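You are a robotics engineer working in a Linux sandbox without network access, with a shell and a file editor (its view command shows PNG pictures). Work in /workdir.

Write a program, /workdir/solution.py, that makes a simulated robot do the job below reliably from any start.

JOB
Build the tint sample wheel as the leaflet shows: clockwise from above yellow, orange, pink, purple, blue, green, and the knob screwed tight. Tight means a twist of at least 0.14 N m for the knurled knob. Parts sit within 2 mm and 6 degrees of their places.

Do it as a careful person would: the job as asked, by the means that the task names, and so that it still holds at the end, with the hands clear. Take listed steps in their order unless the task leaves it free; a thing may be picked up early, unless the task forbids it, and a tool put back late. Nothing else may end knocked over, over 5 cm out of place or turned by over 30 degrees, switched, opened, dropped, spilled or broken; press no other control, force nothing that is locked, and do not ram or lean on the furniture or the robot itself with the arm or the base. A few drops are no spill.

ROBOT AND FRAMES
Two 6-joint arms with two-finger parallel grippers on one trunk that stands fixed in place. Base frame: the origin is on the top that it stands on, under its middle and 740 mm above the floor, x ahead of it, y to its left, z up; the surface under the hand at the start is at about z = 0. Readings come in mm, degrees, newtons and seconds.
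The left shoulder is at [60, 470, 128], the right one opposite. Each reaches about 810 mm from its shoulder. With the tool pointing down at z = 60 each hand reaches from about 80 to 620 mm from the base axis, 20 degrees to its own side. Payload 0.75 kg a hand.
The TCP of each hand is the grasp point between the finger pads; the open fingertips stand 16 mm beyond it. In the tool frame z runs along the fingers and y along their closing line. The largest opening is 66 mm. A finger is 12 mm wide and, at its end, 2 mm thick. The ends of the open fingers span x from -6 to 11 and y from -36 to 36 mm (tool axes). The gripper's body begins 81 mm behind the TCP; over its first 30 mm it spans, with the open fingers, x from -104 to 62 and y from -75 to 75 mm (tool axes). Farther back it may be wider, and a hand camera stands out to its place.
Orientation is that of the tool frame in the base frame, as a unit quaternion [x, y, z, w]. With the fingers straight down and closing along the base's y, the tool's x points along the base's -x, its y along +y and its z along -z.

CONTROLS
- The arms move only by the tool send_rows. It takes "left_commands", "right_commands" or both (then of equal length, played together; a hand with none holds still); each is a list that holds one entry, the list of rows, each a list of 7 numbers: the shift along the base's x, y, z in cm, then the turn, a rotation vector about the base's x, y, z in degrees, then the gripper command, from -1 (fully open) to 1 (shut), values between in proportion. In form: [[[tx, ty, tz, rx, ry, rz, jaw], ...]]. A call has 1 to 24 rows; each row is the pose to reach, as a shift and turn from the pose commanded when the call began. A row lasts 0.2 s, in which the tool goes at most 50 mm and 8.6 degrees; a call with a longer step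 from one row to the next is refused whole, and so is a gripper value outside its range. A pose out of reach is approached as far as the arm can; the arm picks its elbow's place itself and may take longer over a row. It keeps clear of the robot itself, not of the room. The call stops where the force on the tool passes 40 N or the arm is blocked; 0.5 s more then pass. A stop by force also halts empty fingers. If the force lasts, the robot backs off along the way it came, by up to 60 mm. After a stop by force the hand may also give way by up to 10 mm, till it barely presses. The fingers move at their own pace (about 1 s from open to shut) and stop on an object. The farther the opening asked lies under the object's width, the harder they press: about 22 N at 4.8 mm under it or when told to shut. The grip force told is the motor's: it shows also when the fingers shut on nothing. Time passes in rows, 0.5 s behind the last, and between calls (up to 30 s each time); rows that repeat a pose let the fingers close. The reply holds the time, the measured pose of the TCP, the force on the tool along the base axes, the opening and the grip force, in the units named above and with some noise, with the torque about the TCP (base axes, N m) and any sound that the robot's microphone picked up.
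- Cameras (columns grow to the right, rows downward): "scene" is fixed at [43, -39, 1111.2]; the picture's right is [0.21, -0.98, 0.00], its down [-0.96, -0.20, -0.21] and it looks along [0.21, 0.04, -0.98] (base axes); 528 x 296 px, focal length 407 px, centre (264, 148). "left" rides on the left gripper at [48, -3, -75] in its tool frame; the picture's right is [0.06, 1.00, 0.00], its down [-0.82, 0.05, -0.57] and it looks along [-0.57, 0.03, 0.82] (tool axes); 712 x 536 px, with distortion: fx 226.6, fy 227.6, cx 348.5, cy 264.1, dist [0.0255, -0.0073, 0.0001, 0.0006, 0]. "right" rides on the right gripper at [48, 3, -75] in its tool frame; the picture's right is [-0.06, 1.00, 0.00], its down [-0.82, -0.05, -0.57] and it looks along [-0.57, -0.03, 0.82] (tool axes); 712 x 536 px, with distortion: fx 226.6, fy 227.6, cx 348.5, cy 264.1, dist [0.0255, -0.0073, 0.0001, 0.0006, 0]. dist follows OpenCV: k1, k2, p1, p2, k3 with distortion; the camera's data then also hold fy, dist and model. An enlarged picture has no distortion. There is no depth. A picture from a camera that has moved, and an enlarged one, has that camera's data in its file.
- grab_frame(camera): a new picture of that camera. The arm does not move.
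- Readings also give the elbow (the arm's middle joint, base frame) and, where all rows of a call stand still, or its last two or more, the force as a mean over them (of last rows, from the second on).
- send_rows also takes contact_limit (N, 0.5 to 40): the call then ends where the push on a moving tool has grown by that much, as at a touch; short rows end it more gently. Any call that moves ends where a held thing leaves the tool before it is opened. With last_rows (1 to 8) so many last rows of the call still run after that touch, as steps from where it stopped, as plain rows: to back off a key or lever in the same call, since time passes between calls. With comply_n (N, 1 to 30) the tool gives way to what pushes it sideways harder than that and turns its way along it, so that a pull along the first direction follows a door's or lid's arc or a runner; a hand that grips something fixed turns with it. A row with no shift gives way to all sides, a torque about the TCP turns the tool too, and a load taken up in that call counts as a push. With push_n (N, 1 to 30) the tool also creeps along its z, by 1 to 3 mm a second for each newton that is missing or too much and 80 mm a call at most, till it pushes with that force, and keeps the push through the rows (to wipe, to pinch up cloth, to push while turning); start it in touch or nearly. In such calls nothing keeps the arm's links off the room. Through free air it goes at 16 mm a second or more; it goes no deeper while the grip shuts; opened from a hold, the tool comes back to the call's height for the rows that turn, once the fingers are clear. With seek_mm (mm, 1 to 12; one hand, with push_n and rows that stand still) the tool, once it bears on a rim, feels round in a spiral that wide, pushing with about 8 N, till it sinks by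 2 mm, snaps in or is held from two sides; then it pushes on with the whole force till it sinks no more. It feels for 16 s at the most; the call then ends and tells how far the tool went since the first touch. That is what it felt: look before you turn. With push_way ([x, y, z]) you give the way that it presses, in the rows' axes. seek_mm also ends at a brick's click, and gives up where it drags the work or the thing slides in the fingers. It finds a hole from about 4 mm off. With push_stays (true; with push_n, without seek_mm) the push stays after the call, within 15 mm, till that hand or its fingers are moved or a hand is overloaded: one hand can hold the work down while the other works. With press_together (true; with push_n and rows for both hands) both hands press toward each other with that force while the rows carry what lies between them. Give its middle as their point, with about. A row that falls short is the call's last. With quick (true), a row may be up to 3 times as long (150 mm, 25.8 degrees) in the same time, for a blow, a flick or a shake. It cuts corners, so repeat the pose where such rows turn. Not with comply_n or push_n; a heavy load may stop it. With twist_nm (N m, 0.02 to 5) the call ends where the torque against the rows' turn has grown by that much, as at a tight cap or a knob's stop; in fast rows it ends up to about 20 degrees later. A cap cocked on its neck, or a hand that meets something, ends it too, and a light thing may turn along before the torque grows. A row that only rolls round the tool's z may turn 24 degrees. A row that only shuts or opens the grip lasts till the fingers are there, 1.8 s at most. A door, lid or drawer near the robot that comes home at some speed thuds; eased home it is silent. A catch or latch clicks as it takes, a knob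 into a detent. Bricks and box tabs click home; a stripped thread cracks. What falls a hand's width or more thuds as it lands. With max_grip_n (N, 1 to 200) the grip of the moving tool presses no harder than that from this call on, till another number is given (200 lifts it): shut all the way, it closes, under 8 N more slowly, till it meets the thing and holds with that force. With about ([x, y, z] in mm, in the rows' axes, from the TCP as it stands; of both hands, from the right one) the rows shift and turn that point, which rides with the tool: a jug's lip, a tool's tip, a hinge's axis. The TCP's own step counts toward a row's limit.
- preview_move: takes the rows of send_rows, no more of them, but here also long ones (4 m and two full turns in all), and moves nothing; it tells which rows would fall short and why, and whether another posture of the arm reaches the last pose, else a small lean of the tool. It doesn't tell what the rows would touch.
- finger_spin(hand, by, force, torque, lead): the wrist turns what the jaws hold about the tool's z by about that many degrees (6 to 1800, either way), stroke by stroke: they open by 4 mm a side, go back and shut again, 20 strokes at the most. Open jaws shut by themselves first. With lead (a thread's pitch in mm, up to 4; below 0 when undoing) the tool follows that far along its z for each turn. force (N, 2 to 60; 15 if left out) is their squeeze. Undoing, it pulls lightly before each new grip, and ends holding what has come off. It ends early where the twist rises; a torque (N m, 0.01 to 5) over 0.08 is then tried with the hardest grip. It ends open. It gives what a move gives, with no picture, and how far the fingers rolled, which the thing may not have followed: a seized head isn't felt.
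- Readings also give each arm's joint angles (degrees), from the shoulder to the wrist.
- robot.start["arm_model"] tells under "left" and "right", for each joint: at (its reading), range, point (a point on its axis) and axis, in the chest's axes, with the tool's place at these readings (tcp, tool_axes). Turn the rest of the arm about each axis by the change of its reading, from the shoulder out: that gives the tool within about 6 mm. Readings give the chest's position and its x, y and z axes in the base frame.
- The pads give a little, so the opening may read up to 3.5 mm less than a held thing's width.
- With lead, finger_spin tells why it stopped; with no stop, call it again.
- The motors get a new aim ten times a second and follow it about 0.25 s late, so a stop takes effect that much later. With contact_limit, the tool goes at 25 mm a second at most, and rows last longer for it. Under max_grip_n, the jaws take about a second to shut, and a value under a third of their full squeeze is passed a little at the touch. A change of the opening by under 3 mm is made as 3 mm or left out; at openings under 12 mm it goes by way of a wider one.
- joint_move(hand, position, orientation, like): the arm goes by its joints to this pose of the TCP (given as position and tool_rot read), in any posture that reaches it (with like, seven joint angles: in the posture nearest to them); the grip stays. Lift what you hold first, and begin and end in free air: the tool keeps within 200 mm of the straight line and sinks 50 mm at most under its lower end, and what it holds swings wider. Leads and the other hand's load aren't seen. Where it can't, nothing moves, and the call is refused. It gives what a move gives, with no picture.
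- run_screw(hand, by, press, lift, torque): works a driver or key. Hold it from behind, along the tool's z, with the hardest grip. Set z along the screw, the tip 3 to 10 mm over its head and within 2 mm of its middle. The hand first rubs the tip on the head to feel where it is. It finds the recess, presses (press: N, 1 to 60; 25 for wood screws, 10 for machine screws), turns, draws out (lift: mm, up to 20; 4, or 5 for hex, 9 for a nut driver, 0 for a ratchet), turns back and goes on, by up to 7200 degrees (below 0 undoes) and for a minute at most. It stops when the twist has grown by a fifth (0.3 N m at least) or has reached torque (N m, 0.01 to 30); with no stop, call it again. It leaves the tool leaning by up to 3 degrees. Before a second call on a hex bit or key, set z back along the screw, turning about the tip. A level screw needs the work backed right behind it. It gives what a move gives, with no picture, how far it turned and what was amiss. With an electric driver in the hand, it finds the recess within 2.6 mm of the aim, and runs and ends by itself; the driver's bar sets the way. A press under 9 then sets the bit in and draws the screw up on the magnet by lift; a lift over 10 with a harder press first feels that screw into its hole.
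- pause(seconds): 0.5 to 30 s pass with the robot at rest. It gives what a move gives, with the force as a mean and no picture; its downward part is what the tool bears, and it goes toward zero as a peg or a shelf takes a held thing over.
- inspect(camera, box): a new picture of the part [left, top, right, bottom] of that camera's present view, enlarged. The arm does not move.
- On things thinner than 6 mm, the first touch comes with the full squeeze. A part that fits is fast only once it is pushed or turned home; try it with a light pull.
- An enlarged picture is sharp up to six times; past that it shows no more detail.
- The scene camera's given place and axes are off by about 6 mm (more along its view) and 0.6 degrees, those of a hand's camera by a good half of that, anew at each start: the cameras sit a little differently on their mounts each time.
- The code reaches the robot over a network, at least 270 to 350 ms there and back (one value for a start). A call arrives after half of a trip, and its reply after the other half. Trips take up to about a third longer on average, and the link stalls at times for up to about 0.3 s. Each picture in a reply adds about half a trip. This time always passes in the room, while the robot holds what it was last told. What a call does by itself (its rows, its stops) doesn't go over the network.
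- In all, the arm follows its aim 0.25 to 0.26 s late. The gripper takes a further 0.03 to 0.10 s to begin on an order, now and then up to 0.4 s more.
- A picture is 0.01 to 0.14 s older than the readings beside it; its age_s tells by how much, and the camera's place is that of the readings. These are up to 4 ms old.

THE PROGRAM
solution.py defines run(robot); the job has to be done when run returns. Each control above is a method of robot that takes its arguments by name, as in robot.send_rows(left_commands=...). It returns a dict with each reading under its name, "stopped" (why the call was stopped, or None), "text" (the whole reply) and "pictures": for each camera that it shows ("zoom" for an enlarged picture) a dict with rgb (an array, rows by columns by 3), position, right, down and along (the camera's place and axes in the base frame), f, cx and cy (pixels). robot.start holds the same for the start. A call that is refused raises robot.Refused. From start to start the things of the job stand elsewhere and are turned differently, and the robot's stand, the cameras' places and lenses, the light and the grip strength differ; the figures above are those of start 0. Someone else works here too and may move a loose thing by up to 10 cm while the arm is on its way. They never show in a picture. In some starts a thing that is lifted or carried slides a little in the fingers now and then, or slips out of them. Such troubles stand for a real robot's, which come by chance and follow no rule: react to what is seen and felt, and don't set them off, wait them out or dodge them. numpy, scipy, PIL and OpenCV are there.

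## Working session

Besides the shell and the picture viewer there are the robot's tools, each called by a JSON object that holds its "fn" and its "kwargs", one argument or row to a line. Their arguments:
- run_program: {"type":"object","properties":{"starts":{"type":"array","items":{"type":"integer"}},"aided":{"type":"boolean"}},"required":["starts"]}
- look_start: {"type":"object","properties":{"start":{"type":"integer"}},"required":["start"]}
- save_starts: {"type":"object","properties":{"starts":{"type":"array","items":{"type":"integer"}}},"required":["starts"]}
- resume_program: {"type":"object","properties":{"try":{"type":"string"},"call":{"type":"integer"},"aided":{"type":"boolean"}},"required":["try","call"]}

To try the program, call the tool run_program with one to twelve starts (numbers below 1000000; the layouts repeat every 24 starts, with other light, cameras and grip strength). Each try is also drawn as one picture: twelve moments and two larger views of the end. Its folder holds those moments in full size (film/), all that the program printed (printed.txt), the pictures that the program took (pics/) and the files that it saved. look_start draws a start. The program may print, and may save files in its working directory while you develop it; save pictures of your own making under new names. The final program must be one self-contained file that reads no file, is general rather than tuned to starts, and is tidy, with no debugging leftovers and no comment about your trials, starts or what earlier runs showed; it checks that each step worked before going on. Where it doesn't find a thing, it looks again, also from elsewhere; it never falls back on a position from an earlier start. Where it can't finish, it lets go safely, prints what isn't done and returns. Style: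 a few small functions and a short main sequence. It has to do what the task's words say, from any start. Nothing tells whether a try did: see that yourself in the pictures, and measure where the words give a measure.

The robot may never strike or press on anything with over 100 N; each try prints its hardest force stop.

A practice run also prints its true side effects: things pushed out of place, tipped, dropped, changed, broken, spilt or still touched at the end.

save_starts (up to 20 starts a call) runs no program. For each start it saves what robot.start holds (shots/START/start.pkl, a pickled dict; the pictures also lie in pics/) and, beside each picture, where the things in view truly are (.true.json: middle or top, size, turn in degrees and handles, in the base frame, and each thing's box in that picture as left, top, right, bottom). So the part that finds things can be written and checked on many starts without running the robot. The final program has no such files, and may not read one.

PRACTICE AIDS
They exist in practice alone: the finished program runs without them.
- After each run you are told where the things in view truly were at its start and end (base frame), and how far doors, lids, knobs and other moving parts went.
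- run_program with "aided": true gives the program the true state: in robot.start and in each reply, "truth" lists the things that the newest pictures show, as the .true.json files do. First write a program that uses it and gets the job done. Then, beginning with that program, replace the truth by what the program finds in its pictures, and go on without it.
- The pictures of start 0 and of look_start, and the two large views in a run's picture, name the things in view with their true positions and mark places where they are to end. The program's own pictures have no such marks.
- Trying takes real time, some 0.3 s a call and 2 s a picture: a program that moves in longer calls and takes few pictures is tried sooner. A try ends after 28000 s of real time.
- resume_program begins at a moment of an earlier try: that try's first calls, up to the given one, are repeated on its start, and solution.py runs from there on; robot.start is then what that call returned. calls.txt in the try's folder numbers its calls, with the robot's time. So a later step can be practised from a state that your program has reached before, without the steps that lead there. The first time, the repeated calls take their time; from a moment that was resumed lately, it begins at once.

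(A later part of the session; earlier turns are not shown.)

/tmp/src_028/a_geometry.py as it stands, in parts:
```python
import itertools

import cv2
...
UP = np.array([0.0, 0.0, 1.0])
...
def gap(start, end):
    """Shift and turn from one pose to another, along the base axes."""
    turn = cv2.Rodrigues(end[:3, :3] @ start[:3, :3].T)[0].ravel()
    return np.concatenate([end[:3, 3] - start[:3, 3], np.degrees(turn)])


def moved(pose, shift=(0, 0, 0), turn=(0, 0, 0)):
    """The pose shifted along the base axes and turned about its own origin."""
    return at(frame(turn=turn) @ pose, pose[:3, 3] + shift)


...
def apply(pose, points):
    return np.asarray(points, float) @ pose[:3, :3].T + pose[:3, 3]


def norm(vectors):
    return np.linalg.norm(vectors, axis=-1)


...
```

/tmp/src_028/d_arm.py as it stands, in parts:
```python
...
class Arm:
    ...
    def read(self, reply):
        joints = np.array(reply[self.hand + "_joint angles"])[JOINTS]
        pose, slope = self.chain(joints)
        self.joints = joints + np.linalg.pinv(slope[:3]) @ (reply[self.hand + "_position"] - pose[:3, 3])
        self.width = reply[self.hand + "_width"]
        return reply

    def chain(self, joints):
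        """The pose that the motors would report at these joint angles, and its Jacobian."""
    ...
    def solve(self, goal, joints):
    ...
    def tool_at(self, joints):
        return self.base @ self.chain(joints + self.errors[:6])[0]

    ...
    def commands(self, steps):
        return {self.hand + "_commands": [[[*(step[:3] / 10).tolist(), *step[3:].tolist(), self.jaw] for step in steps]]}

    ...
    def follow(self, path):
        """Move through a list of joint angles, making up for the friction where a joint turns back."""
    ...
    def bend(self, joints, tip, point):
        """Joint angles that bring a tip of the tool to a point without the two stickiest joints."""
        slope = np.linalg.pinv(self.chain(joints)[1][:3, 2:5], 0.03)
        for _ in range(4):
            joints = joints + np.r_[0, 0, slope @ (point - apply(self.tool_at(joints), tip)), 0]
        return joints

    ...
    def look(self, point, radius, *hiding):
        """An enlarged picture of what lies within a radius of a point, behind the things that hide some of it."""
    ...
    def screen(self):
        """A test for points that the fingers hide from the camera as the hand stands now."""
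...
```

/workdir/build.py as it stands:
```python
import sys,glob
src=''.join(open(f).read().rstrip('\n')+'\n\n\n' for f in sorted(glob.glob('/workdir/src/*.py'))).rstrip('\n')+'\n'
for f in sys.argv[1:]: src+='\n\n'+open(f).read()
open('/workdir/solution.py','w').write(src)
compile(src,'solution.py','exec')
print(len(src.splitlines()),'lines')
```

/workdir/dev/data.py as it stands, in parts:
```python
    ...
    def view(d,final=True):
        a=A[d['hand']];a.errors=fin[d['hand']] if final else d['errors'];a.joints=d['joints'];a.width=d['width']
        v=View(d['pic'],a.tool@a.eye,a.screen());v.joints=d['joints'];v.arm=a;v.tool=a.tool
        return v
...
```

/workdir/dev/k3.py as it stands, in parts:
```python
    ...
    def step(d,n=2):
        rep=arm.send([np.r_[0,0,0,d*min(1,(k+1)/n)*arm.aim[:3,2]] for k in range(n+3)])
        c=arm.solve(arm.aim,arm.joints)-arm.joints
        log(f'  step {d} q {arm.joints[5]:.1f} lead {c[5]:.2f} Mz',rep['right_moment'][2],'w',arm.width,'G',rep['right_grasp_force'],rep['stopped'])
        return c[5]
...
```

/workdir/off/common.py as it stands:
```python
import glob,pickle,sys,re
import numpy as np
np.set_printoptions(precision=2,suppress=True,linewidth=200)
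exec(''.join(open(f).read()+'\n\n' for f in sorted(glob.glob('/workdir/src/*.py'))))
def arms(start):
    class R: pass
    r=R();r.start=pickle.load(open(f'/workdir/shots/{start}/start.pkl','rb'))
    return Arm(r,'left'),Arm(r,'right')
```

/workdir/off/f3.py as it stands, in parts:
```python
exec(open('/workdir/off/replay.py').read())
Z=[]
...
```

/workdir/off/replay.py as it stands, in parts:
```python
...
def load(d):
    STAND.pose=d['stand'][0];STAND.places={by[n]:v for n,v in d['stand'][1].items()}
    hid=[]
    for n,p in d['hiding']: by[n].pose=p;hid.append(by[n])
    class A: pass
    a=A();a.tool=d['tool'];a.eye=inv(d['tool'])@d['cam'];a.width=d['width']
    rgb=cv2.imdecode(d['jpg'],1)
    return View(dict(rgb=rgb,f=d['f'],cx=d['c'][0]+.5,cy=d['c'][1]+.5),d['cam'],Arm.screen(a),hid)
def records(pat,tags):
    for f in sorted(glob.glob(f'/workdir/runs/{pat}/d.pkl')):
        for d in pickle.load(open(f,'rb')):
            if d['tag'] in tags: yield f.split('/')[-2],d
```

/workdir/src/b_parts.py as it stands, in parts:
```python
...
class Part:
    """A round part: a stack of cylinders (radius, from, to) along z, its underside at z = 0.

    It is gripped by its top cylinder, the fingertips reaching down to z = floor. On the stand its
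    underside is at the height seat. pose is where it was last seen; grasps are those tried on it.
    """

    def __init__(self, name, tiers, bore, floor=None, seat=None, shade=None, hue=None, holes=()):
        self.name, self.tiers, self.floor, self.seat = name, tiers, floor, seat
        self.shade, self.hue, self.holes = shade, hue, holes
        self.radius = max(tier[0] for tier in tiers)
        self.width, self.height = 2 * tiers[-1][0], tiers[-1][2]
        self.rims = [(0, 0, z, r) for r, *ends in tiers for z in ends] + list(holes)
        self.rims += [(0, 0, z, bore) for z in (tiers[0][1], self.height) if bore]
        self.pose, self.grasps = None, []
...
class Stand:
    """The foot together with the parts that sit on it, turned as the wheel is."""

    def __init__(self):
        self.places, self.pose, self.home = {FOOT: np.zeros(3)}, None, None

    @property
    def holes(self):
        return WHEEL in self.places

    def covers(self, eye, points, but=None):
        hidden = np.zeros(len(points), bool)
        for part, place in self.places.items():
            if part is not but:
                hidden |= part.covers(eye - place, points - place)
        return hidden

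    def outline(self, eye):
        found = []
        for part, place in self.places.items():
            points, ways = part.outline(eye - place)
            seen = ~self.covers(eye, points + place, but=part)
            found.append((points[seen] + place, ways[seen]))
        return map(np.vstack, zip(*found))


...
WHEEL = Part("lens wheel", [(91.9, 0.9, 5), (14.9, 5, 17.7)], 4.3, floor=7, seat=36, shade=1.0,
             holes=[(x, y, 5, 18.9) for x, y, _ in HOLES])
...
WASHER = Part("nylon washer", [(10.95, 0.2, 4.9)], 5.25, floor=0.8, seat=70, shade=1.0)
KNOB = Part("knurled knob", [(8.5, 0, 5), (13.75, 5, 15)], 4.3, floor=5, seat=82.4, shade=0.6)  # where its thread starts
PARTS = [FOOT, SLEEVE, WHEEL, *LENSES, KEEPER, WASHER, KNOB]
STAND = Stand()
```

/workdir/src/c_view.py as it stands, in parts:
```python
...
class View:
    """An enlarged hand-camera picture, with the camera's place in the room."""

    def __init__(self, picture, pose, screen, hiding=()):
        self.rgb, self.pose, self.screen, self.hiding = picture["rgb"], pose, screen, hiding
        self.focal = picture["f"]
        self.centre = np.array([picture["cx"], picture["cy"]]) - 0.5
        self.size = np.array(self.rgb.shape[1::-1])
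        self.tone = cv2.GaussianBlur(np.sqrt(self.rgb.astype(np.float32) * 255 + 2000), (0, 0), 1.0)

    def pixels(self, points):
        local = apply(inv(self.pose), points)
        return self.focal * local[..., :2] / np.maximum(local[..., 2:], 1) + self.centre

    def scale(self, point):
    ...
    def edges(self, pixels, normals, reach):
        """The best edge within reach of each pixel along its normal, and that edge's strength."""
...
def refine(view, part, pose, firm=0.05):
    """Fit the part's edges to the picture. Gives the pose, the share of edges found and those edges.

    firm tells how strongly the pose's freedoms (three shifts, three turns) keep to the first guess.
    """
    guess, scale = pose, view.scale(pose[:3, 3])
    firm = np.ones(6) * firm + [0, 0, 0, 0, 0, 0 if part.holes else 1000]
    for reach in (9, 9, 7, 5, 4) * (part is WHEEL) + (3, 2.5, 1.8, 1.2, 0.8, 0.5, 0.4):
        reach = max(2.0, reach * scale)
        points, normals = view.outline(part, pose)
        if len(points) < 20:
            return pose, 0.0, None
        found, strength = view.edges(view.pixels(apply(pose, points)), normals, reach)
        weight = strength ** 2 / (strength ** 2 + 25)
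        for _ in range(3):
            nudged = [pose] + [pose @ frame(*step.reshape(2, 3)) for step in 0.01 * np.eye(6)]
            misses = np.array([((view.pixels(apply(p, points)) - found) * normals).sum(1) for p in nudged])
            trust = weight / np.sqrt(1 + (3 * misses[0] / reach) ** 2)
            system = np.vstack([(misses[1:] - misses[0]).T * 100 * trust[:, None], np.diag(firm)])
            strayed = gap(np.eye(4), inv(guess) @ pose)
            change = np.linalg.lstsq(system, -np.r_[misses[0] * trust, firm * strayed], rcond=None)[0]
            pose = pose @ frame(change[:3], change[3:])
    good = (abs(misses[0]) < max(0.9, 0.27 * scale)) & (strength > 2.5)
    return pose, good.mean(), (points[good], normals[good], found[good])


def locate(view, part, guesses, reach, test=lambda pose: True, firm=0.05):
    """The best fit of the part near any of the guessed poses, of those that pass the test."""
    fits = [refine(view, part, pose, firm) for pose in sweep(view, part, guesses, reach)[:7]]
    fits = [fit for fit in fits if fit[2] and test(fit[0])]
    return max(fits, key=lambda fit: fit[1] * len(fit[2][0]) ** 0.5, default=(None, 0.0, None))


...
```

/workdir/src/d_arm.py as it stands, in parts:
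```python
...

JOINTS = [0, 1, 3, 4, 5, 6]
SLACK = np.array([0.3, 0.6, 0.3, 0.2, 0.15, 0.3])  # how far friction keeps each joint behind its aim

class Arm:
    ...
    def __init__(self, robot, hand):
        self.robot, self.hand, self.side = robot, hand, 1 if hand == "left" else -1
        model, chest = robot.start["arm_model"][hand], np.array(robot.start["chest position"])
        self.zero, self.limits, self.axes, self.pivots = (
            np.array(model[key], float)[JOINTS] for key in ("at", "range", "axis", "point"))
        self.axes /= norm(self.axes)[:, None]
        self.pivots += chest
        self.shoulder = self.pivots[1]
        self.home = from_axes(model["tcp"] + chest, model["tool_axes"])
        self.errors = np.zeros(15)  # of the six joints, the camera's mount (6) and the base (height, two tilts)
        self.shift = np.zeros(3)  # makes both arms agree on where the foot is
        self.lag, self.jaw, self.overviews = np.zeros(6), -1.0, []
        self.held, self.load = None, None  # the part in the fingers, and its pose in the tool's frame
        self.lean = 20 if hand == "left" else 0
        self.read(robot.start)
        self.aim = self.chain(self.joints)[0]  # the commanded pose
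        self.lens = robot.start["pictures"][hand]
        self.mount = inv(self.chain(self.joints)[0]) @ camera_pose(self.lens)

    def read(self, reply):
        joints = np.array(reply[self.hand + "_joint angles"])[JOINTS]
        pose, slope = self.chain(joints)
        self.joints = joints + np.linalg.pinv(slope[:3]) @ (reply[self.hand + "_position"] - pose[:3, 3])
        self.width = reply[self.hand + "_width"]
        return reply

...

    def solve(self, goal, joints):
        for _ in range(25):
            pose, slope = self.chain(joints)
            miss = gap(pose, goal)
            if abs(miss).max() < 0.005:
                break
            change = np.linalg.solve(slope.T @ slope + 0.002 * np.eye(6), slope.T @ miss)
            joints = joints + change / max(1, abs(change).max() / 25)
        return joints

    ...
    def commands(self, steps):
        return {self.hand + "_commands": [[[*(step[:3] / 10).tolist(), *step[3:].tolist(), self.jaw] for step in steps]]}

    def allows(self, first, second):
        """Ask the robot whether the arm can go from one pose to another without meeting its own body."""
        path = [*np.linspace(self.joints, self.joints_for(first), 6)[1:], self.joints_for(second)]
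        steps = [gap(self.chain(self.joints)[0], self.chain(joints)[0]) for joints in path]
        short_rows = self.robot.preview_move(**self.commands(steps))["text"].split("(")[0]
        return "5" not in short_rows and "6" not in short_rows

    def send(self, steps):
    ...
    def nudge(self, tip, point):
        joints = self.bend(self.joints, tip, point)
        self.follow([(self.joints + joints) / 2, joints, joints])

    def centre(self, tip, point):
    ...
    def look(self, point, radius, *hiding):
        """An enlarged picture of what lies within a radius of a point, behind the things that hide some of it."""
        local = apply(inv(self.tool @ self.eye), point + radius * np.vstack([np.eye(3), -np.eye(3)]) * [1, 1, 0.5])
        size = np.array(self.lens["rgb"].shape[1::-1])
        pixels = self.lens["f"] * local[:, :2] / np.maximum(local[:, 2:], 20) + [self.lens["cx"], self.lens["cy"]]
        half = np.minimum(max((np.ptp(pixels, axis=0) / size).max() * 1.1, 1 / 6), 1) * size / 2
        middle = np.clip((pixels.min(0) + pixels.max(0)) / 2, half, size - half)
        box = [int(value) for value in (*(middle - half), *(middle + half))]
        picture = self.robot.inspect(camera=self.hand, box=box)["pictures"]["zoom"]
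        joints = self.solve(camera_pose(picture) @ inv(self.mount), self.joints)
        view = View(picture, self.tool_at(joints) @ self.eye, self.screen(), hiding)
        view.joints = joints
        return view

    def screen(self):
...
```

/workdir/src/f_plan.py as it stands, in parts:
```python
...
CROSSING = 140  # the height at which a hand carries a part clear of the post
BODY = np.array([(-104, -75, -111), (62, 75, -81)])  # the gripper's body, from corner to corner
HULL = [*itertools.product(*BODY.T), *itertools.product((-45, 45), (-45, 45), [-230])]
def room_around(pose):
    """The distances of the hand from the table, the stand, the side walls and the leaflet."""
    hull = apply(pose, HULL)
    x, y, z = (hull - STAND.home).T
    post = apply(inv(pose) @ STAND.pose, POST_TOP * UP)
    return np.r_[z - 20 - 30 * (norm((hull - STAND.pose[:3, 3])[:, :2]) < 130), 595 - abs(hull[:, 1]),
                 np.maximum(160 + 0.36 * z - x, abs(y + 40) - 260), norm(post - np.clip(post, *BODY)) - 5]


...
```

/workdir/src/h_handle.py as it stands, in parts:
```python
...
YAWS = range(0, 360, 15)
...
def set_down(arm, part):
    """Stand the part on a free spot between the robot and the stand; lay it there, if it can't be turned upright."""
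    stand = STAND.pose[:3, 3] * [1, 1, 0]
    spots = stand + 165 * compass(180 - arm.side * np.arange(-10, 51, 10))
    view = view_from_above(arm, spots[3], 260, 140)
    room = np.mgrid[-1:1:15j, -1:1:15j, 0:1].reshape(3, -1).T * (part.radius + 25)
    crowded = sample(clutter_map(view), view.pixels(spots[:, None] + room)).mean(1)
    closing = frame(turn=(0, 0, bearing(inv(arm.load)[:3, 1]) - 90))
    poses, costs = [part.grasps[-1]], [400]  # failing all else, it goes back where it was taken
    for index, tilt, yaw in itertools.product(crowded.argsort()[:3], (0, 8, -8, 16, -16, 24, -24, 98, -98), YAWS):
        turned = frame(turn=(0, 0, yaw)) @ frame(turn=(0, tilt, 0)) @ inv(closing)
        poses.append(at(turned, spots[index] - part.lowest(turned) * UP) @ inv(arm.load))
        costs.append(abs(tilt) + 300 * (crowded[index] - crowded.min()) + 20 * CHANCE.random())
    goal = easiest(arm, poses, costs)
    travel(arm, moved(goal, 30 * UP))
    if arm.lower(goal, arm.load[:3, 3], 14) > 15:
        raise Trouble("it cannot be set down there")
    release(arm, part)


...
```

{"fn": "run_program", "kwargs": {
  "starts": [0,2]
}}

```text
start 0: the program ran to its end; ended at 477 s after 244 calls; force stops 0; side effects: none; picture: runs/033_start0/film.png
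truly, at the start (base frame, mm): spacer sleeve middle [212.0, 130.0, 11.0], turned -64.0 degrees; lens wheel middle [389.0, 275.0, 27.0], turned -87.0 degrees; yellow sample lens middle [319.0, -337.0, 21.0], turned 28.0 degrees; orange sample lens middle [247.0, -226.0, 21.0], turned -56.0 degrees; pink sample lens middle [339.0, -403.0, 21.0], turned -90.0 degrees; purple sample lens middle [215.0, -446.0, 11.0], turned 19.0 degrees; blue sample lens middle [339.0, -247.0, 21.0], turned -90.0 degrees; green sample lens middle [202.0, -327.0, 9.0], turned 89.0 degrees; keeper disc middle [429.0, -257.0, 20.0], turned -90.0 degrees; nylon washer middle [429.0, -350.0, 22.0], turned -90.0 degrees; knurled knob middle [460.0, -393.0, 20.0], turned -22.0 degrees; right tint wheel parts board middle [359.0, -325.0, 12.0], turned -90.0 degrees; left tint wheel parts board middle [372.0, 256.0, 12.0], turned -87.0 degrees
truly, at the end (base frame, mm): spacer sleeve middle [212.0, 130.0, 11.0], turned -64.0 degrees; lens wheel middle [389.0, 275.0, 27.0], turned -87.0 degrees; yellow sample lens middle [232.0, -156.0, 9.0], turned -34.0 degrees; orange sample lens middle [246.0, -236.0, 21.0], turned -60.0 degrees; pink sample lens middle [339.0, -403.0, 21.0], turned -90.0 degrees; purple sample lens middle [215.0, -446.0, 11.0], turned 19.0 degrees; blue sample lens middle [339.0, -247.0, 21.0], turned -90.0 degrees; green sample lens middle [202.0, -327.0, 9.0], turned 89.0 degrees; keeper disc middle [429.0, -257.0, 20.0], turned -90.0 degrees; nylon washer middle [429.0, -350.0, 22.0], turned -90.0 degrees; knurled knob middle [460.0, -393.0, 20.0], turned -22.0 degrees; wheel foot middle [359.0, -45.0, 45.0], turned -90.0 degrees; right tint wheel parts board middle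 [359.0, -325.0, 12.0], turned -90.0 degrees; left tint wheel parts board middle [372.0, 256.0, 12.0], turned -87.0 degrees; tint wheel leaflet middle [617.0, -124.0, 133.0], turned -88.0 degrees
yellow lens found <[ 321.46 -335.13   28.41] z[-0.01  0.   -1.  ]>
yellow lens found <[ 278.55 -160.11   17.16] z[-0. -0. -1.]>
yellow lens found <[ 216.74 -126.79   20.78] z[-0.26  0.97 -0.  ]>
yellow lens found <[199.31 -16.66  -0.21] z[-0.  0.  1.]>
now real
yellow lens found <[199.67 -16.4   16.87] z[ 0. -0. -1.]>
yellow lens found <[197.85 -17.43  16.65] z[ 0.01 -0.   -1.  ]>
Stopped: row 1 steps farther than a row can; nothing moved. Not fitted: spacer sleeve, lens wheel, yellow lens, orange lens, pink lens, purple lens, blue lens, green lens, keeper disc, nylon washer, knurled knob.
calls 243 cpu 43

start 2: the program ran to its end; ended at 670 s after 360 calls; force stops 0; side effects: none; picture: runs/033_start2/film.png
truly, at the start (base frame, mm): spacer sleeve middle [167.0, 176.0, 12.0], turned -102.0 degrees; lens wheel middle [344.0, 216.0, 27.0], turned -98.0 degrees; yellow sample lens middle [289.0, -325.0, 21.0], turned -90.0 degrees; orange sample lens middle [217.0, -247.0, 21.0], turned -90.0 degrees; pink sample lens middle [326.0, -395.0, 21.0], turned -116.0 degrees; purple sample lens middle [201.0, -379.0, 21.0], turned 134.0 degrees; blue sample lens middle [289.0, -247.0, 21.0], turned -90.0 degrees; green sample lens middle [135.0, -304.0, 9.0], turned -68.0 degrees; keeper disc middle [379.0, -257.0, 20.0], turned -90.0 degrees; nylon washer middle [379.0, -350.0, 22.0], turned -90.0 degrees; knurled knob middle [395.0, -448.0, 20.0], turned 127.0 degrees; wheel foot middle [309.0, -45.0, 45.0], turned -90.0 degrees; right tint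 wheel parts board middle [309.0, -325.0, 12.0], turned -90.0 degrees; left tint wheel parts board middle [324.0, 201.0, 12.0], turned -98.0 degrees; tint wheel leaflet middle [579.0, -45.0, 133.0], turned -90.0 degrees
truly, at the end (base frame, mm): spacer sleeve middle [167.0, 176.0, 12.0], turned -102.0 degrees; lens wheel middle [344.0, 216.0, 27.0], turned -98.0 degrees; yellow sample lens middle [129.0, -144.0, 9.0], turned 94.0 degrees; orange sample lens middle [217.0, -247.0, 21.0], turned -90.0 degrees; pink sample lens middle [326.0, -395.0, 21.0], turned -116.0 degrees; purple sample lens middle [201.0, -379.0, 21.0], turned 134.0 degrees; blue sample lens middle [289.0, -247.0, 21.0], turned -90.0 degrees; green sample lens middle [135.0, -304.0, 9.0], turned -68.0 degrees; keeper disc middle [379.0, -257.0, 20.0], turned -90.0 degrees; nylon washer middle [379.0, -350.0, 22.0], turned -90.0 degrees; knurled knob middle [204.0, -173.0, 8.0], turned 174.0 degrees; wheel foot middle [309.0, -45.0, 45.0], turned -90.0 degrees; right tint wheel parts board middle [309.0, -325.0, 12.0], turned -90.0 degrees; left tint wheel parts board middle [324.0, 201.0, 12.0], turned -98.0 degrees; tint wheel leaflet middle [579.0, -45.0, 133.0], turned -90.0 degrees
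yellow lens found <[ 302.26 -323.15   29.77] z[-0. -0. -1.]>
yellow lens found <[ 178.09 -126.09   22.81] z[ 0.97 -0.23  0.01]>
yellow lens found <[ 185.14 -127.35    0.09] z[-0.01  0.    1.  ]>
now real
yellow lens found <[ 184.57 -127.15   17.18] z[ 0.01 -0.   -1.  ]>
yellow lens found <[ 159.82 -137.95    0.34] z[-0.    0.01  1.  ]>
knurled knob found <[ 407.6  -445.85   28.31] z[-0.01 -0.   -1.  ]>
knurled knob found <[159.19 -72.54  13.  ] z[0.98 0.21 0.  ]>
knurled knob the fingers met something
knurled knob found <[ 166.97 -105.01   12.23] z[ 0.97  0.23 -0.  ]>
knurled knob the fingers met something
knurled knob found <[ 166.23 -102.05   12.72] z[ 0.97  0.24 -0.  ]>
knurled knob found <[167.12 -76.35  12.48] z[-0.73 -0.69  0.01]>
calls 360 cpu 59
```

```bash
cd /workdir; grep -E 'plan_grasp <|lower ->|> set_down|! |locate yellow' runs/033_start0/log.txt | cut -c1-160; tail -22 runs/033_start0/log.txt | cut -c1-160; echo; sed -n '/> find right knurled/,$p' runs/033_start2/log.txt | grep -vE 'open_to|> (release|measure|plan|back)' | cut -c1-190 | sed -n '28,75p'
```

```text
[15] ! calibrate Trouble('this is not the foot')
[38]    locate yellow lens sup 0.96 n 137 <[ 321.46 -335.13   28.41] z[-0.01  0.   -1.  ]> 
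[39] < plan_grasp <[ 322.15 -327.21   27.6 ] z[-0.05 -0.52 -0.85]>
[44]    locate yellow lens sup 1.00 n 115 <[ 321.27 -334.95   27.54] z[-0.  0. -1.]> d [-0.19  0.18 -0.87  0.01 -0.04 -0.  ]
[50]    lower -> 0.40 tilt [-0.37 -0.06 -0.51] joints [ 42.  17. 115. -23.  75. -26.]
[53]    locate yellow lens sup 0.94 n 102 <[ 322.09 -334.11  136.68] z[ 0.05  0.04 -1.  ]> d [ 0.79  1.13  2.52  2.52 -3.78 -0.03]
[53] > set_down right yellow lens
[68]    lower -> -0.26 tilt [ 0.22  0.3  -0.73] joints [ 85.  19. 120. -55.  63. 138.]
[74]    locate yellow lens sup 0.39 n 67 <[ 271.64 -164.7    22.16] z[-0.42 -0.33  0.84]> 
[78]    locate yellow lens sup 0.06 n 12 <[ 336.39 -358.07   30.22] z[-0.65  0.12  0.75]> 
[91]    locate yellow lens sup 0.98 n 140 <[ 278.55 -160.11   17.16] z[-0. -0. -1.]> 
[92] < plan_grasp <[ 280.12 -167.9    16.35] z[-0.11  0.52 -0.85]>
[97]    locate yellow lens sup 1.00 n 115 <[ 279.12 -160.29   16.65] z[-0. -0. -1.]> d [ 0.57 -0.18 -0.51  0.03  0.   -0.  ]
[104]    lower -> -1.36 tilt [-0.34  0.1   1.25] joints [ 39.  11. 128.  49.  38.  82.]
[107]    locate yellow lens sup 1.00 n 108 <[ 277.37 -163.57  138.82] z[ 0.    0.01 -1.  ]> d [-2.55 -2.07  2.38  0.99 -0.15 -0.09]
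[107] > set_down right yellow lens
[119]    lower -> 0.12 tilt [ 0.88 -0.04  0.83] joints [  45.   11.  137.   90.   43. -133.]
[125]    locate yellow lens sup 0.95 n 155 <[ 216.74 -126.79   20.78] z[-0.26  0.97 -0.  ]> 
[126] < plan_grasp <[ 212.8  -112.28   29.65] z[ 0.11 -0.41 -0.91]>
[130]    locate yellow lens sup 0.96 n 80 <[ 216.47 -126.51   20.93] z[-0.26  0.97 -0.  ]> d [-0.27  0.28  0.15  0.01  0.   -0.02]
[135]    lower -> 0.05 tilt [-0.57 -0.74  0.53] joints [ 74.  29.  91. -15.  83. -22.]
[138]    locate yellow lens sup 0.99 n 68 <[ 217.06 -126.22  125.71] z[-0.27  0.96 -0.01]> d [0.54 1.62 2.   0.01 0.01 0.3 ]
[138] > set_down right yellow lens
[151]    lower -> -0.40 tilt [ 0.04  0.41 -1.59] joints [ 89.  27. 102. -52.  53. 113.]
[157]    locate yellow lens sup 0.90 n 196 <[199.31 -16.66  -0.21] z[-0.  0.  1.]> 
[162]    locate yellow lens sup 0.83 n 179 <[199.67 -16.4   16.87] z[ 0. -0. -1.]> 
[163] < plan_grasp <[192.62 -12.72  16.01] z[ 0.47 -0.25 -0.85]>
[168]    locate yellow lens sup 1.00 n 169 <[199.21 -16.53  15.95] z[ 0. -0. -1.]> d [-0.46 -0.12 -0.92  0.03 -0.16  0.  ]
[174]    lower -> 0.30 tilt [ 0.15 -0.24 -0.07] joints [ 86.  40.  77. -31.  80. -52.]
[177]    locate yellow lens sup 0.57 n 94 <[196.03 -13.35 134.4 ] z[ 0.28 -0.18 -0.94]> d [ -4.04   0.62  -0.4   -9.61 -16.28   0.04]
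[177] > set_down right yellow lens
[191]    lower -> -0.55 tilt [-0.26  0.11 -0.84] joints [ 86.  41.  76. -30.  81. -52.]
[198]    locate yellow lens sup 0.85 n 183 <[197.85 -17.43  16.65] z[ 0.01 -0.   -1.  ]> 
[199] < plan_grasp <[192.89 -23.63  15.78] z[ 0.34  0.41 -0.85]>
[205]    locate yellow lens sup 1.00 n 169 <[198.51 -17.63  16.34] z[ 0.01  0.   -1.  ]> d [ 0.66 -0.2  -0.31  0.19 -0.03  0.  ]
[212]    lower -> 0.08 tilt [ 0.14  1.23 -2.6 ] joints [  80.   19.  115.  -41.   25. -110.]
[215]    locate yellow lens sup 0.98 n 155 <[198.53 -16.77 137.07] z[ 0.02  0.   -1.  ]> d [ 0.39 -1.28  3.19  0.91 -0.95 -0.14]
[215] > set_down right yellow lens
[224] ! set_down Refused('row 1 steps farther than a row can; nothing moved')
[224] > set_down right yellow lens
[241]    lower -> 0.28 tilt [ 0.12 -1.01  2.4 ] joints [  42.   16.  128.   72.   54. -130.]
[212]        [ 0.38 -0.24  0.08] F [0.3 2.4 1.6]
[212]    lower -> 0.08 tilt [ 0.14  1.23 -2.6 ] joints [  80.   19.  115.  -41.   25. -110.]
[213]    open_to 0.00 -> 41.9
[214] > measure_load right yellow lens
[215]    locate yellow lens sup 0.98 n 155 <[198.53 -16.77 137.07] z[ 0.02  0.   -1.  ]> d [ 0.39 -1.28  3.19  0.91 -0.95 -0.14]
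[215] > set_down right yellow lens
[224]        [14.07 -3.3  18.06] F [-0.2  1.6  2.5]
[224] ! set_down Refused('row 1 steps farther than a row can; nothing moved')
[224] > back_off left
[224] > back_off right
[224] > set_down right yellow lens
[234]        [-4.64  1.61 13.46] F [-4.8 -3.9  1.5]
[235]        [-0.7  -0.64 11.28] F [-3.2 -3.8  1.9]
[236]        [ 2.32  1.49 11.3 ] F [1.8 0.4 1.5]
[237]        [-0.08  0.24  9.95] F [2.2 1.1 1.3]
[238]        [-1.22 -0.41  6.79] F [ 2.2  1.4 -0.2]
[239]        [-0.06 -0.22  4.78] F [1.3 0.9 0.6]
[240]        [0.77 0.28 1.52] F [2.4 1.1 0.7]
[241]        [0.26 0.19 0.28] F [1.4 0.9 1.6]
[241]    lower -> 0.28 tilt [ 0.12 -1.01  2.4 ] joints [  42.   16.  128.   72.   54. -130.]
[241] > release right yellow lens
[242]    open_to 52.50 -> 53.0

[226]        [-0.93 -0.07 17.09] F [-4.6 -4.4 11.1]
[227]        [-0.82 -0.17 16.88] F [-6.1 -5.7 13.8]
[228]        [ 0.04  1.18 14.33] F [-4.3 -1.9 14.1]
[229]        [ 0.21  1.54 13.45] F [-3.7  0.1 13. ]
[230]        [ 0.52  1.21 13.03] F [-4.8  0.  13.4]
[231]        [ 0.98  0.52 12.63] F [-3.8  1.3 14.8]
[232]        [ 1.04  0.98 11.86] F [-2.7  1.6 14.9]
[233]        [ 1.15  0.98 11.86] F [-2.2  1.7 16.7]
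[234]        [ 0.47  1.04 11.51] F [-1.   2.8 17.2]
[235]        [ 0.51  1.06 11.22] F [-0.9  4.9 19. ]
[236]        [ 0.25  0.9  10.55] F [-1.6  5.8 18.3]
[237]        [-0.03  0.41  9.95] F [-2.1  4.6 19. ]
[238]        [0.02 0.87 8.98] F [-2.   2.3 23.7]
[239]        [0.57 2.   7.05] F [-1.5  5.4 23.5]
[239]    lower -> 7.05 tilt [ 1.86 -2.33  1.49] joints [66. 29. 92. 18. 77. 47.]
[239] ! pick Trouble('the fingers met something')
[241] > find right knurled knob
[245]    locate knurled knob sup 0.24 n 28 <[168.94 -88.24  27.47] z[ 0.14 -0.99 -0.03]> 
[250]    locate knurled knob sup 0.40 n 27 <[ 426.13 -448.36   12.43] z[ 0. -1.  0.]> 
[255]    locate knurled knob sup 0.31 n 43 <[ 394.48 -347.21    4.25] z[0.2  0.09 0.98]> 
[268]    locate knurled knob sup 0.83 n 80 <[ 166.97 -105.01   12.23] z[ 0.97  0.23 -0.  ]> 
[268] > pick right knurled knob view
[269] < plan_grasp <[ 175.79 -102.96   23.18] z[-0. -0. -1.]>
[274]    locate knurled knob sup 0.92 n 82 <[ 166.61 -105.68   13.58] z[ 0.97  0.22 -0.  ]> d [-0.36 -0.66  1.35  0.06 -0.25 -0.15]
[275]        [-0.89 -0.38 12.57] F [0.2 1.9 2.3]
[276]        [ 0.36 -0.03 11.1 ] F [0.1 2.8 2.5]
[277]        [ 0.18 -0.95  7.04] F [0.7 4.3 6.6]
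[278]        [2.27 0.67 6.86] F [1.9 2.4 8.1]
[279]        [2.6  1.   6.89] F [2.7 2.4 9.5]
[280]        [1.62 0.48 7.47] F [ 2.   2.6 12.3]
[281]        [1.15 0.04 7.53] F [ 3.7  1.8 14.9]
[281]    lower -> 7.53 tilt [-0.05  0.99 -1.18] joints [ 72.  16. 109.   1.  60.  62.]
[281] ! pick Trouble('the fingers met something')
[283] > find right knurled knob
[287]    locate knurled knob sup 0.85 n 81 <[ 166.23 -102.05   12.72] z[ 0.97  0.24 -0.  ]> 
[287] > pick right knurled knob view
[288] < plan_grasp <[ 170.12 -101.09   23.72] z[-0. -0. -1.]>
[294]    locate knurled knob sup 0.86 n 95 <[ 166.2  -101.95   14.48] z[ 0.97  0.24 -0.01]> d [-0.03  0.1   1.75 -0.12  0.49  0.26]
[295]        [-0.96 -0.12 12.71] F [1.  1.7 2.7]
[296]        [-0.07  0.1   9.89] F [0.8 1.8 1.9]
[297]        [ 0.18 -0.37  6.32] F [1.5 3.9 3.1]
[298]        [1.44 2.   5.61] F [3.1 3.2 5.5]
[299]        [2.2  1.24 5.17] F [3.6 5.7 7.5]
[300]        [1.82 1.18 5.22] F [4.5 5.4 8.3]
[301]        [1.43 0.76 5.19] F [ 4.6  6.4 10.7]
[302]        [0.85 0.68 5.11] F [ 6.   6.7 11.5]
[303]        [-3.98 -3.32 -0.9 ] F [2.7 3.3 5.8]
[303]    lower -> -0.90 tilt [-0.19  1.23 -0.41] joints [  73.   16.  110.    1.   58. -118.]
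```

```bash
cd /workdir; cat > off/f4.py <<'E'
exec(open('/workdir/off/common.py').read())
L,R=arms(2)
p=R.chain(np.array([66,29,92,18,77,47.]))[0];print(p)
print('post top in tool',apply(inv(p),[309,-45,90]), 'raised 10',apply(inv(moved(p,10*UP)),[309,-45,90]))
E
python3 off/f4.py; grep -n 'adjust 9 1\|< calibrate' runs/033_start2/log.txt | cut -c1-200; sed -n '/> find right knurled/,$p' runs/033_start2/log.txt | grep -vE 'open_to|> (release|measure|plan|back)' | cut -c1-190 | sed -n '20,29p'; grep -n -i 'body' start0/*.txt 2>/dev/null | head -3
```

```text
[[ -0.89  -0.22  -0.39 167.07]
 [ -0.18   0.97  -0.14 -82.26]
 [  0.41  -0.05  -0.91  25.1 ]
 [  0.     0.     0.     1.  ]]
post top in tool [-106.99    1.65 -119.56] raised 10 [-111.09    2.17 -110.46]
12:[29]    adjust 9 1 [-0.   -0.07 -0.31  0.35 -3.25 -3.11 -2.76 -1.15 -0.34  0.27 -0.29  0.21 -0.37  0.07  0.25] (array([322.12, -43.1 ,   0.  ]), np.float64(0.1741875377790209)) size 2.6
13:[29] < calibrate [322.12 -43.1    0.  ]
[212]        [ 0.27 -0.37  0.28] F [-1.3  0.5  3.3]
[212]    lower -> 0.28 tilt [ 0.78  0.91 -2.97] joints [ 97.  23. 116. -63.  60. 133.]
[214] > find right knurled knob
[218]    locate knurled knob sup 0.86 n 85 <[159.19 -72.54  13.  ] z[0.98 0.21 0.  ]> 
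[218] > pick right knurled knob view
[219] < plan_grasp <[173.86 -69.41  21.93] z[-0.41 -0.09 -0.91]>
[224]    locate knurled knob sup 0.71 n 39 <[159.48 -75.33  10.65] z[0.98 0.21 0.  ]> d [ 0.29 -2.79 -2.35 -0.01  0.07  0.01]
[225]        [-1.68  1.3  18.37] F [-2.6 -2.6 10.9]
[226]        [-0.93 -0.07 17.09] F [-4.6 -4.4 11.1]
[227]        [-0.82 -0.17 16.88] F [-6.1 -5.7 13.8]
```

View /workdir/runs/033_start2/film.png

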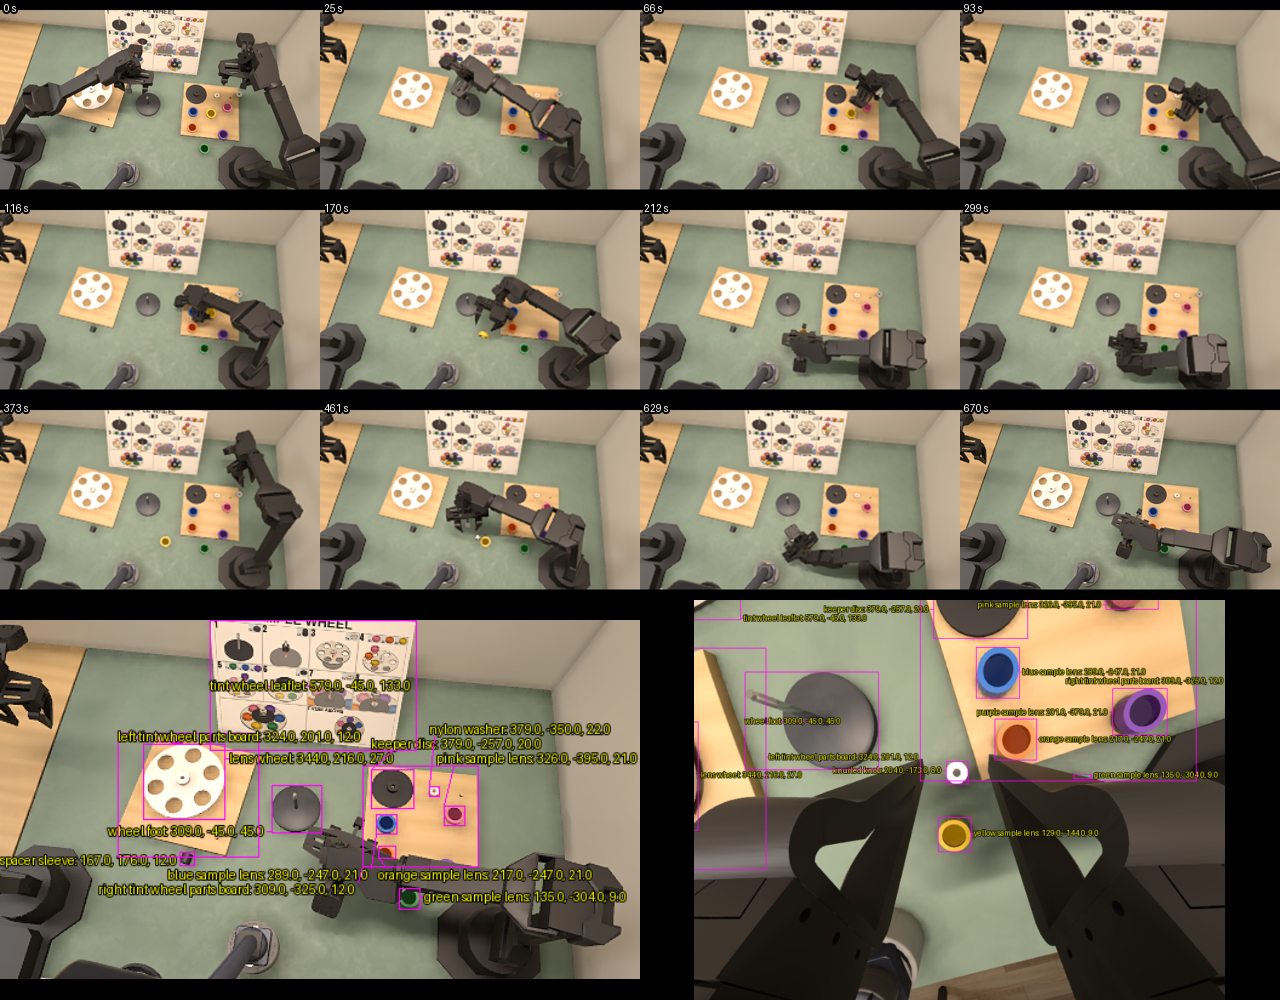

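```bash
cd /workdir; python3 - <<'E'
def sub(f,a,b):
    s=open(f).read();assert a in s,(f,a);open(f,'w').write(s.replace(a,b))
sub('src/a_geometry.py','import itertools\n','''"""Builds the tint sample wheel: sleeve, wheel, six lenses, keeper, washer and knob, in the leaflet's order.

Each arm first calibrates itself on the foot. Each part is then found by fitting its outline to hand-camera
pictures, picked up, measured in the fingers, lowered into its place and checked there by another look.
At the end the knob is screwed down until the wrist feels that it is tight.
"""
import itertools
import re
''')
sub('src/b_parts.py','''KNOB = Part("knurled knob", [(8.5, 0, 5), (13.75, 5, 15)], 4.3, floor=5, seat=82.4, shade=0.6)  # where its thread starts
''','''KNOB = Part("knurled knob", [(8.5, 0, 5), (13.75, 5, 15)], 4.3, floor=5, seat=82.4, shade=0.6)  # before it is turned
''')
sub('src/b_parts.py','''    It is gripped by its top cylinder, the fingertips reaching down to z = floor. On the stand its
    underside is at the height seat. pose is where it was last seen; grasps are those tried on it.
''','''    It is gripped by its top cylinder, the fingertips reaching down to z = floor. On the stand its
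    underside is at the height seat. It is either grey, of some shade, or coloured, of some hue.
    pose is where it was last seen; grasps are those tried on it.
''')
sub('src/b_parts.py','''    """The foot together with the parts that sit on it, turned as the wheel is."""
''','''    """The foot together with the parts that sit on it, turned as the wheel is. home is where it was first seen."""
''')
sub('src/c_view.py','''    """An enlarged hand-camera picture, with the camera's place in the room."""

    def __init__(self, picture, pose, screen, hiding=()):
        self.rgb, self.pose, self.screen, self.hiding = picture["rgb"], pose, screen, hiding
        self.focal = picture["f"]
''','''    """An enlarged hand-camera picture, with the camera's pose in the room and the joint angles behind that pose.

    screen tests which points the fingers hide; hiding lists the things that may hide others.
    """

    def __init__(self, picture, pose, screen, hiding, joints):
        self.pose, self.screen, self.hiding, self.joints = pose, screen, hiding, joints
        self.rgb, self.focal = picture["rgb"], picture["f"]
''')
sub('off/replay.py',"Arm.screen(a),hid)","Arm.screen(a),hid,None)")
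sub('src/c_view.py','''    for reach in (9, 9, 7, 5, 4) * (part is WHEEL) + (3, 2.5, 1.8, 1.2, 0.8, 0.5, 0.4):
''','''    coarse = [9, 9, 7, 5, 4] if part is WHEEL else []  # a small tilt moves the wheel's rim a long way
    for reach in coarse + [3, 2.5, 1.8, 1.2, 0.8, 0.5, 0.4]:
''')
sub('src/c_view.py',"Gives the pose, the share of edges found and those edges.","Gives the pose, its support (the share of edges found) and those edges.")
sub('src/d_arm.py','''        view = View(picture, self.tool_at(joints) @ self.eye, self.screen(), hiding)
        view.joints = joints
        return view
''','''        return View(picture, self.tool_at(joints) @ self.eye, self.screen(), hiding, joints)
''')
sub('src/d_arm.py','''        return {self.hand + "_commands": [[[*(step[:3] / 10).tolist(), *step[3:].tolist(), self.jaw] for step in steps]]}
''','''        rows = [[*(step[:3] / 10).tolist(), *step[3:].tolist(), self.jaw] for step in steps]
        return {self.hand + "_commands": [rows]}
''')
sub('src/d_arm.py','''        short_rows = self.robot.preview_move(**self.commands(steps))["text"].split("(")[0]
        return "5" not in short_rows and "6" not in short_rows
''','''        verdict = self.robot.preview_move(**self.commands(steps))["text"]
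        return not re.search(r"short: row [\\d, ]*[56]", verdict)  # rows 5 and 6 are the two poses
''')
sub('src/d_arm.py','''        joints = self.bend(self.joints, tip, point)
        self.follow([(self.joints + joints) / 2, joints, joints])
''','''        change = self.bend(self.joints, tip, point) - self.joints
        self.follow(self.joints + np.outer([0.5, 1, 1], change / max(1, norm(change) / 8)))
''')
sub('src/d_arm.py','''JOINTS = [0, 1, 3, 4, 5, 6]
''','''JOINTS = [0, 1, 3, 4, 5, 6]  # of the seven angles read, those that move
''')
sub('src/d_arm.py','''        self.lean = 20 if hand == "left" else 0
''','''        self.lean = 20 if hand == "left" else 0  # of the hand while it calibrates
''')
sub('src/d_arm.py','''    def solve(self, goal, joints):
''','''    def solve(self, goal, joints):
        """The joint angles, near the given ones, at which the motors would report a pose."""
''')
sub('src/d_arm.py','''    def read(self, reply):
''','''    def read(self, reply):
        """Take over a reply's readings; the tool's position sharpens the rounded joint angles."""
''')
sub('src/f_plan.py',"BODY = np.array([(-104, -75, -111), (62, 75, -81)])","BODY = np.array([(-104, -75, -135), (62, 75, -81)])")
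sub('src/f_plan.py',"norm(post - np.clip(post, *BODY)) - 5]","norm(post - np.clip(post, *BODY)) - 12]")
sub('src/h_handle.py','''    for index, tilt, yaw in itertools.product(crowded.argsort()[:3], (0, 8, -8, 16, -16, 24, -24, 98, -98), YAWS):
''','''    for index, tilt, yaw in itertools.product(crowded.argsort()[:3], [*range(-24, 25, 8), 96, -96], YAWS):
''')
E
cat > off/r8.py <<'E'
exec(open('/workdir/off/replay.py').read())
for run,d in records('02[78]*',('pick','measure_load','is_seated')):
    if d['part']!='lens wheel': continue
    v=load(d);part=WHEEL
    pose,sup,e=locate(v,part,d['guesses'],d['reach'],firm=[0.05]*3+[3,3,0.05] if d['tag']=='pick' else 0.05)
    print(d['tag'][:2],round(sup,2),abs(gap(pose,d['out'])).max().round(1),end=' | ')
E
python3 off/r8.py; python3 build.py; awk 'length>120{print FILENAME": "FNR": "length}' src/*.py; grep -h PREVIEW runs/02[5-9]*/log.txt runs/03*/log.txt | cut -d']' -f2 | cut -d'(' -f1 | sed 's/[0-9, ]*$//' | sort | uniq -c; python3 -m pyflakes solution.py 2>&1 | head -3
```

```text
pi 0.94 0.0 | me 0.8 0.0 | is 0.93 0.0 | pi 0.95 0.0 | me 0.85 0.0 | is 0.9 0.0 | pi 0.95 0.0 | me 0.83 0.0 | is 0.94 0.0 | pi 0.9 0.0 | me 0.75 0.0 | is 0.92 0.0 | pi 0.91 0.0 | me 0.81 0.0 | is 0.9 0.0 | pi 0.89 0.0 | me 0.74 0.0 | is 0.89 0.0 | pi 0.82 0.0 | pi 0.86 0.0 | pi 0.92 0.0 | pi 0.92 0.0 | me 0.83 0.0 | is 0.91 0.0 | pi 0.93 0.0 | me 0.82 0.0 | is 0.95 0.0 | 1163 lines
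     16  PREVIEW right hand would fall short: row
python3.13: No module named pyflakes
```

```bash
cd /workdir; python3 build.py dev/log.py
```

```text
1266 lines
```

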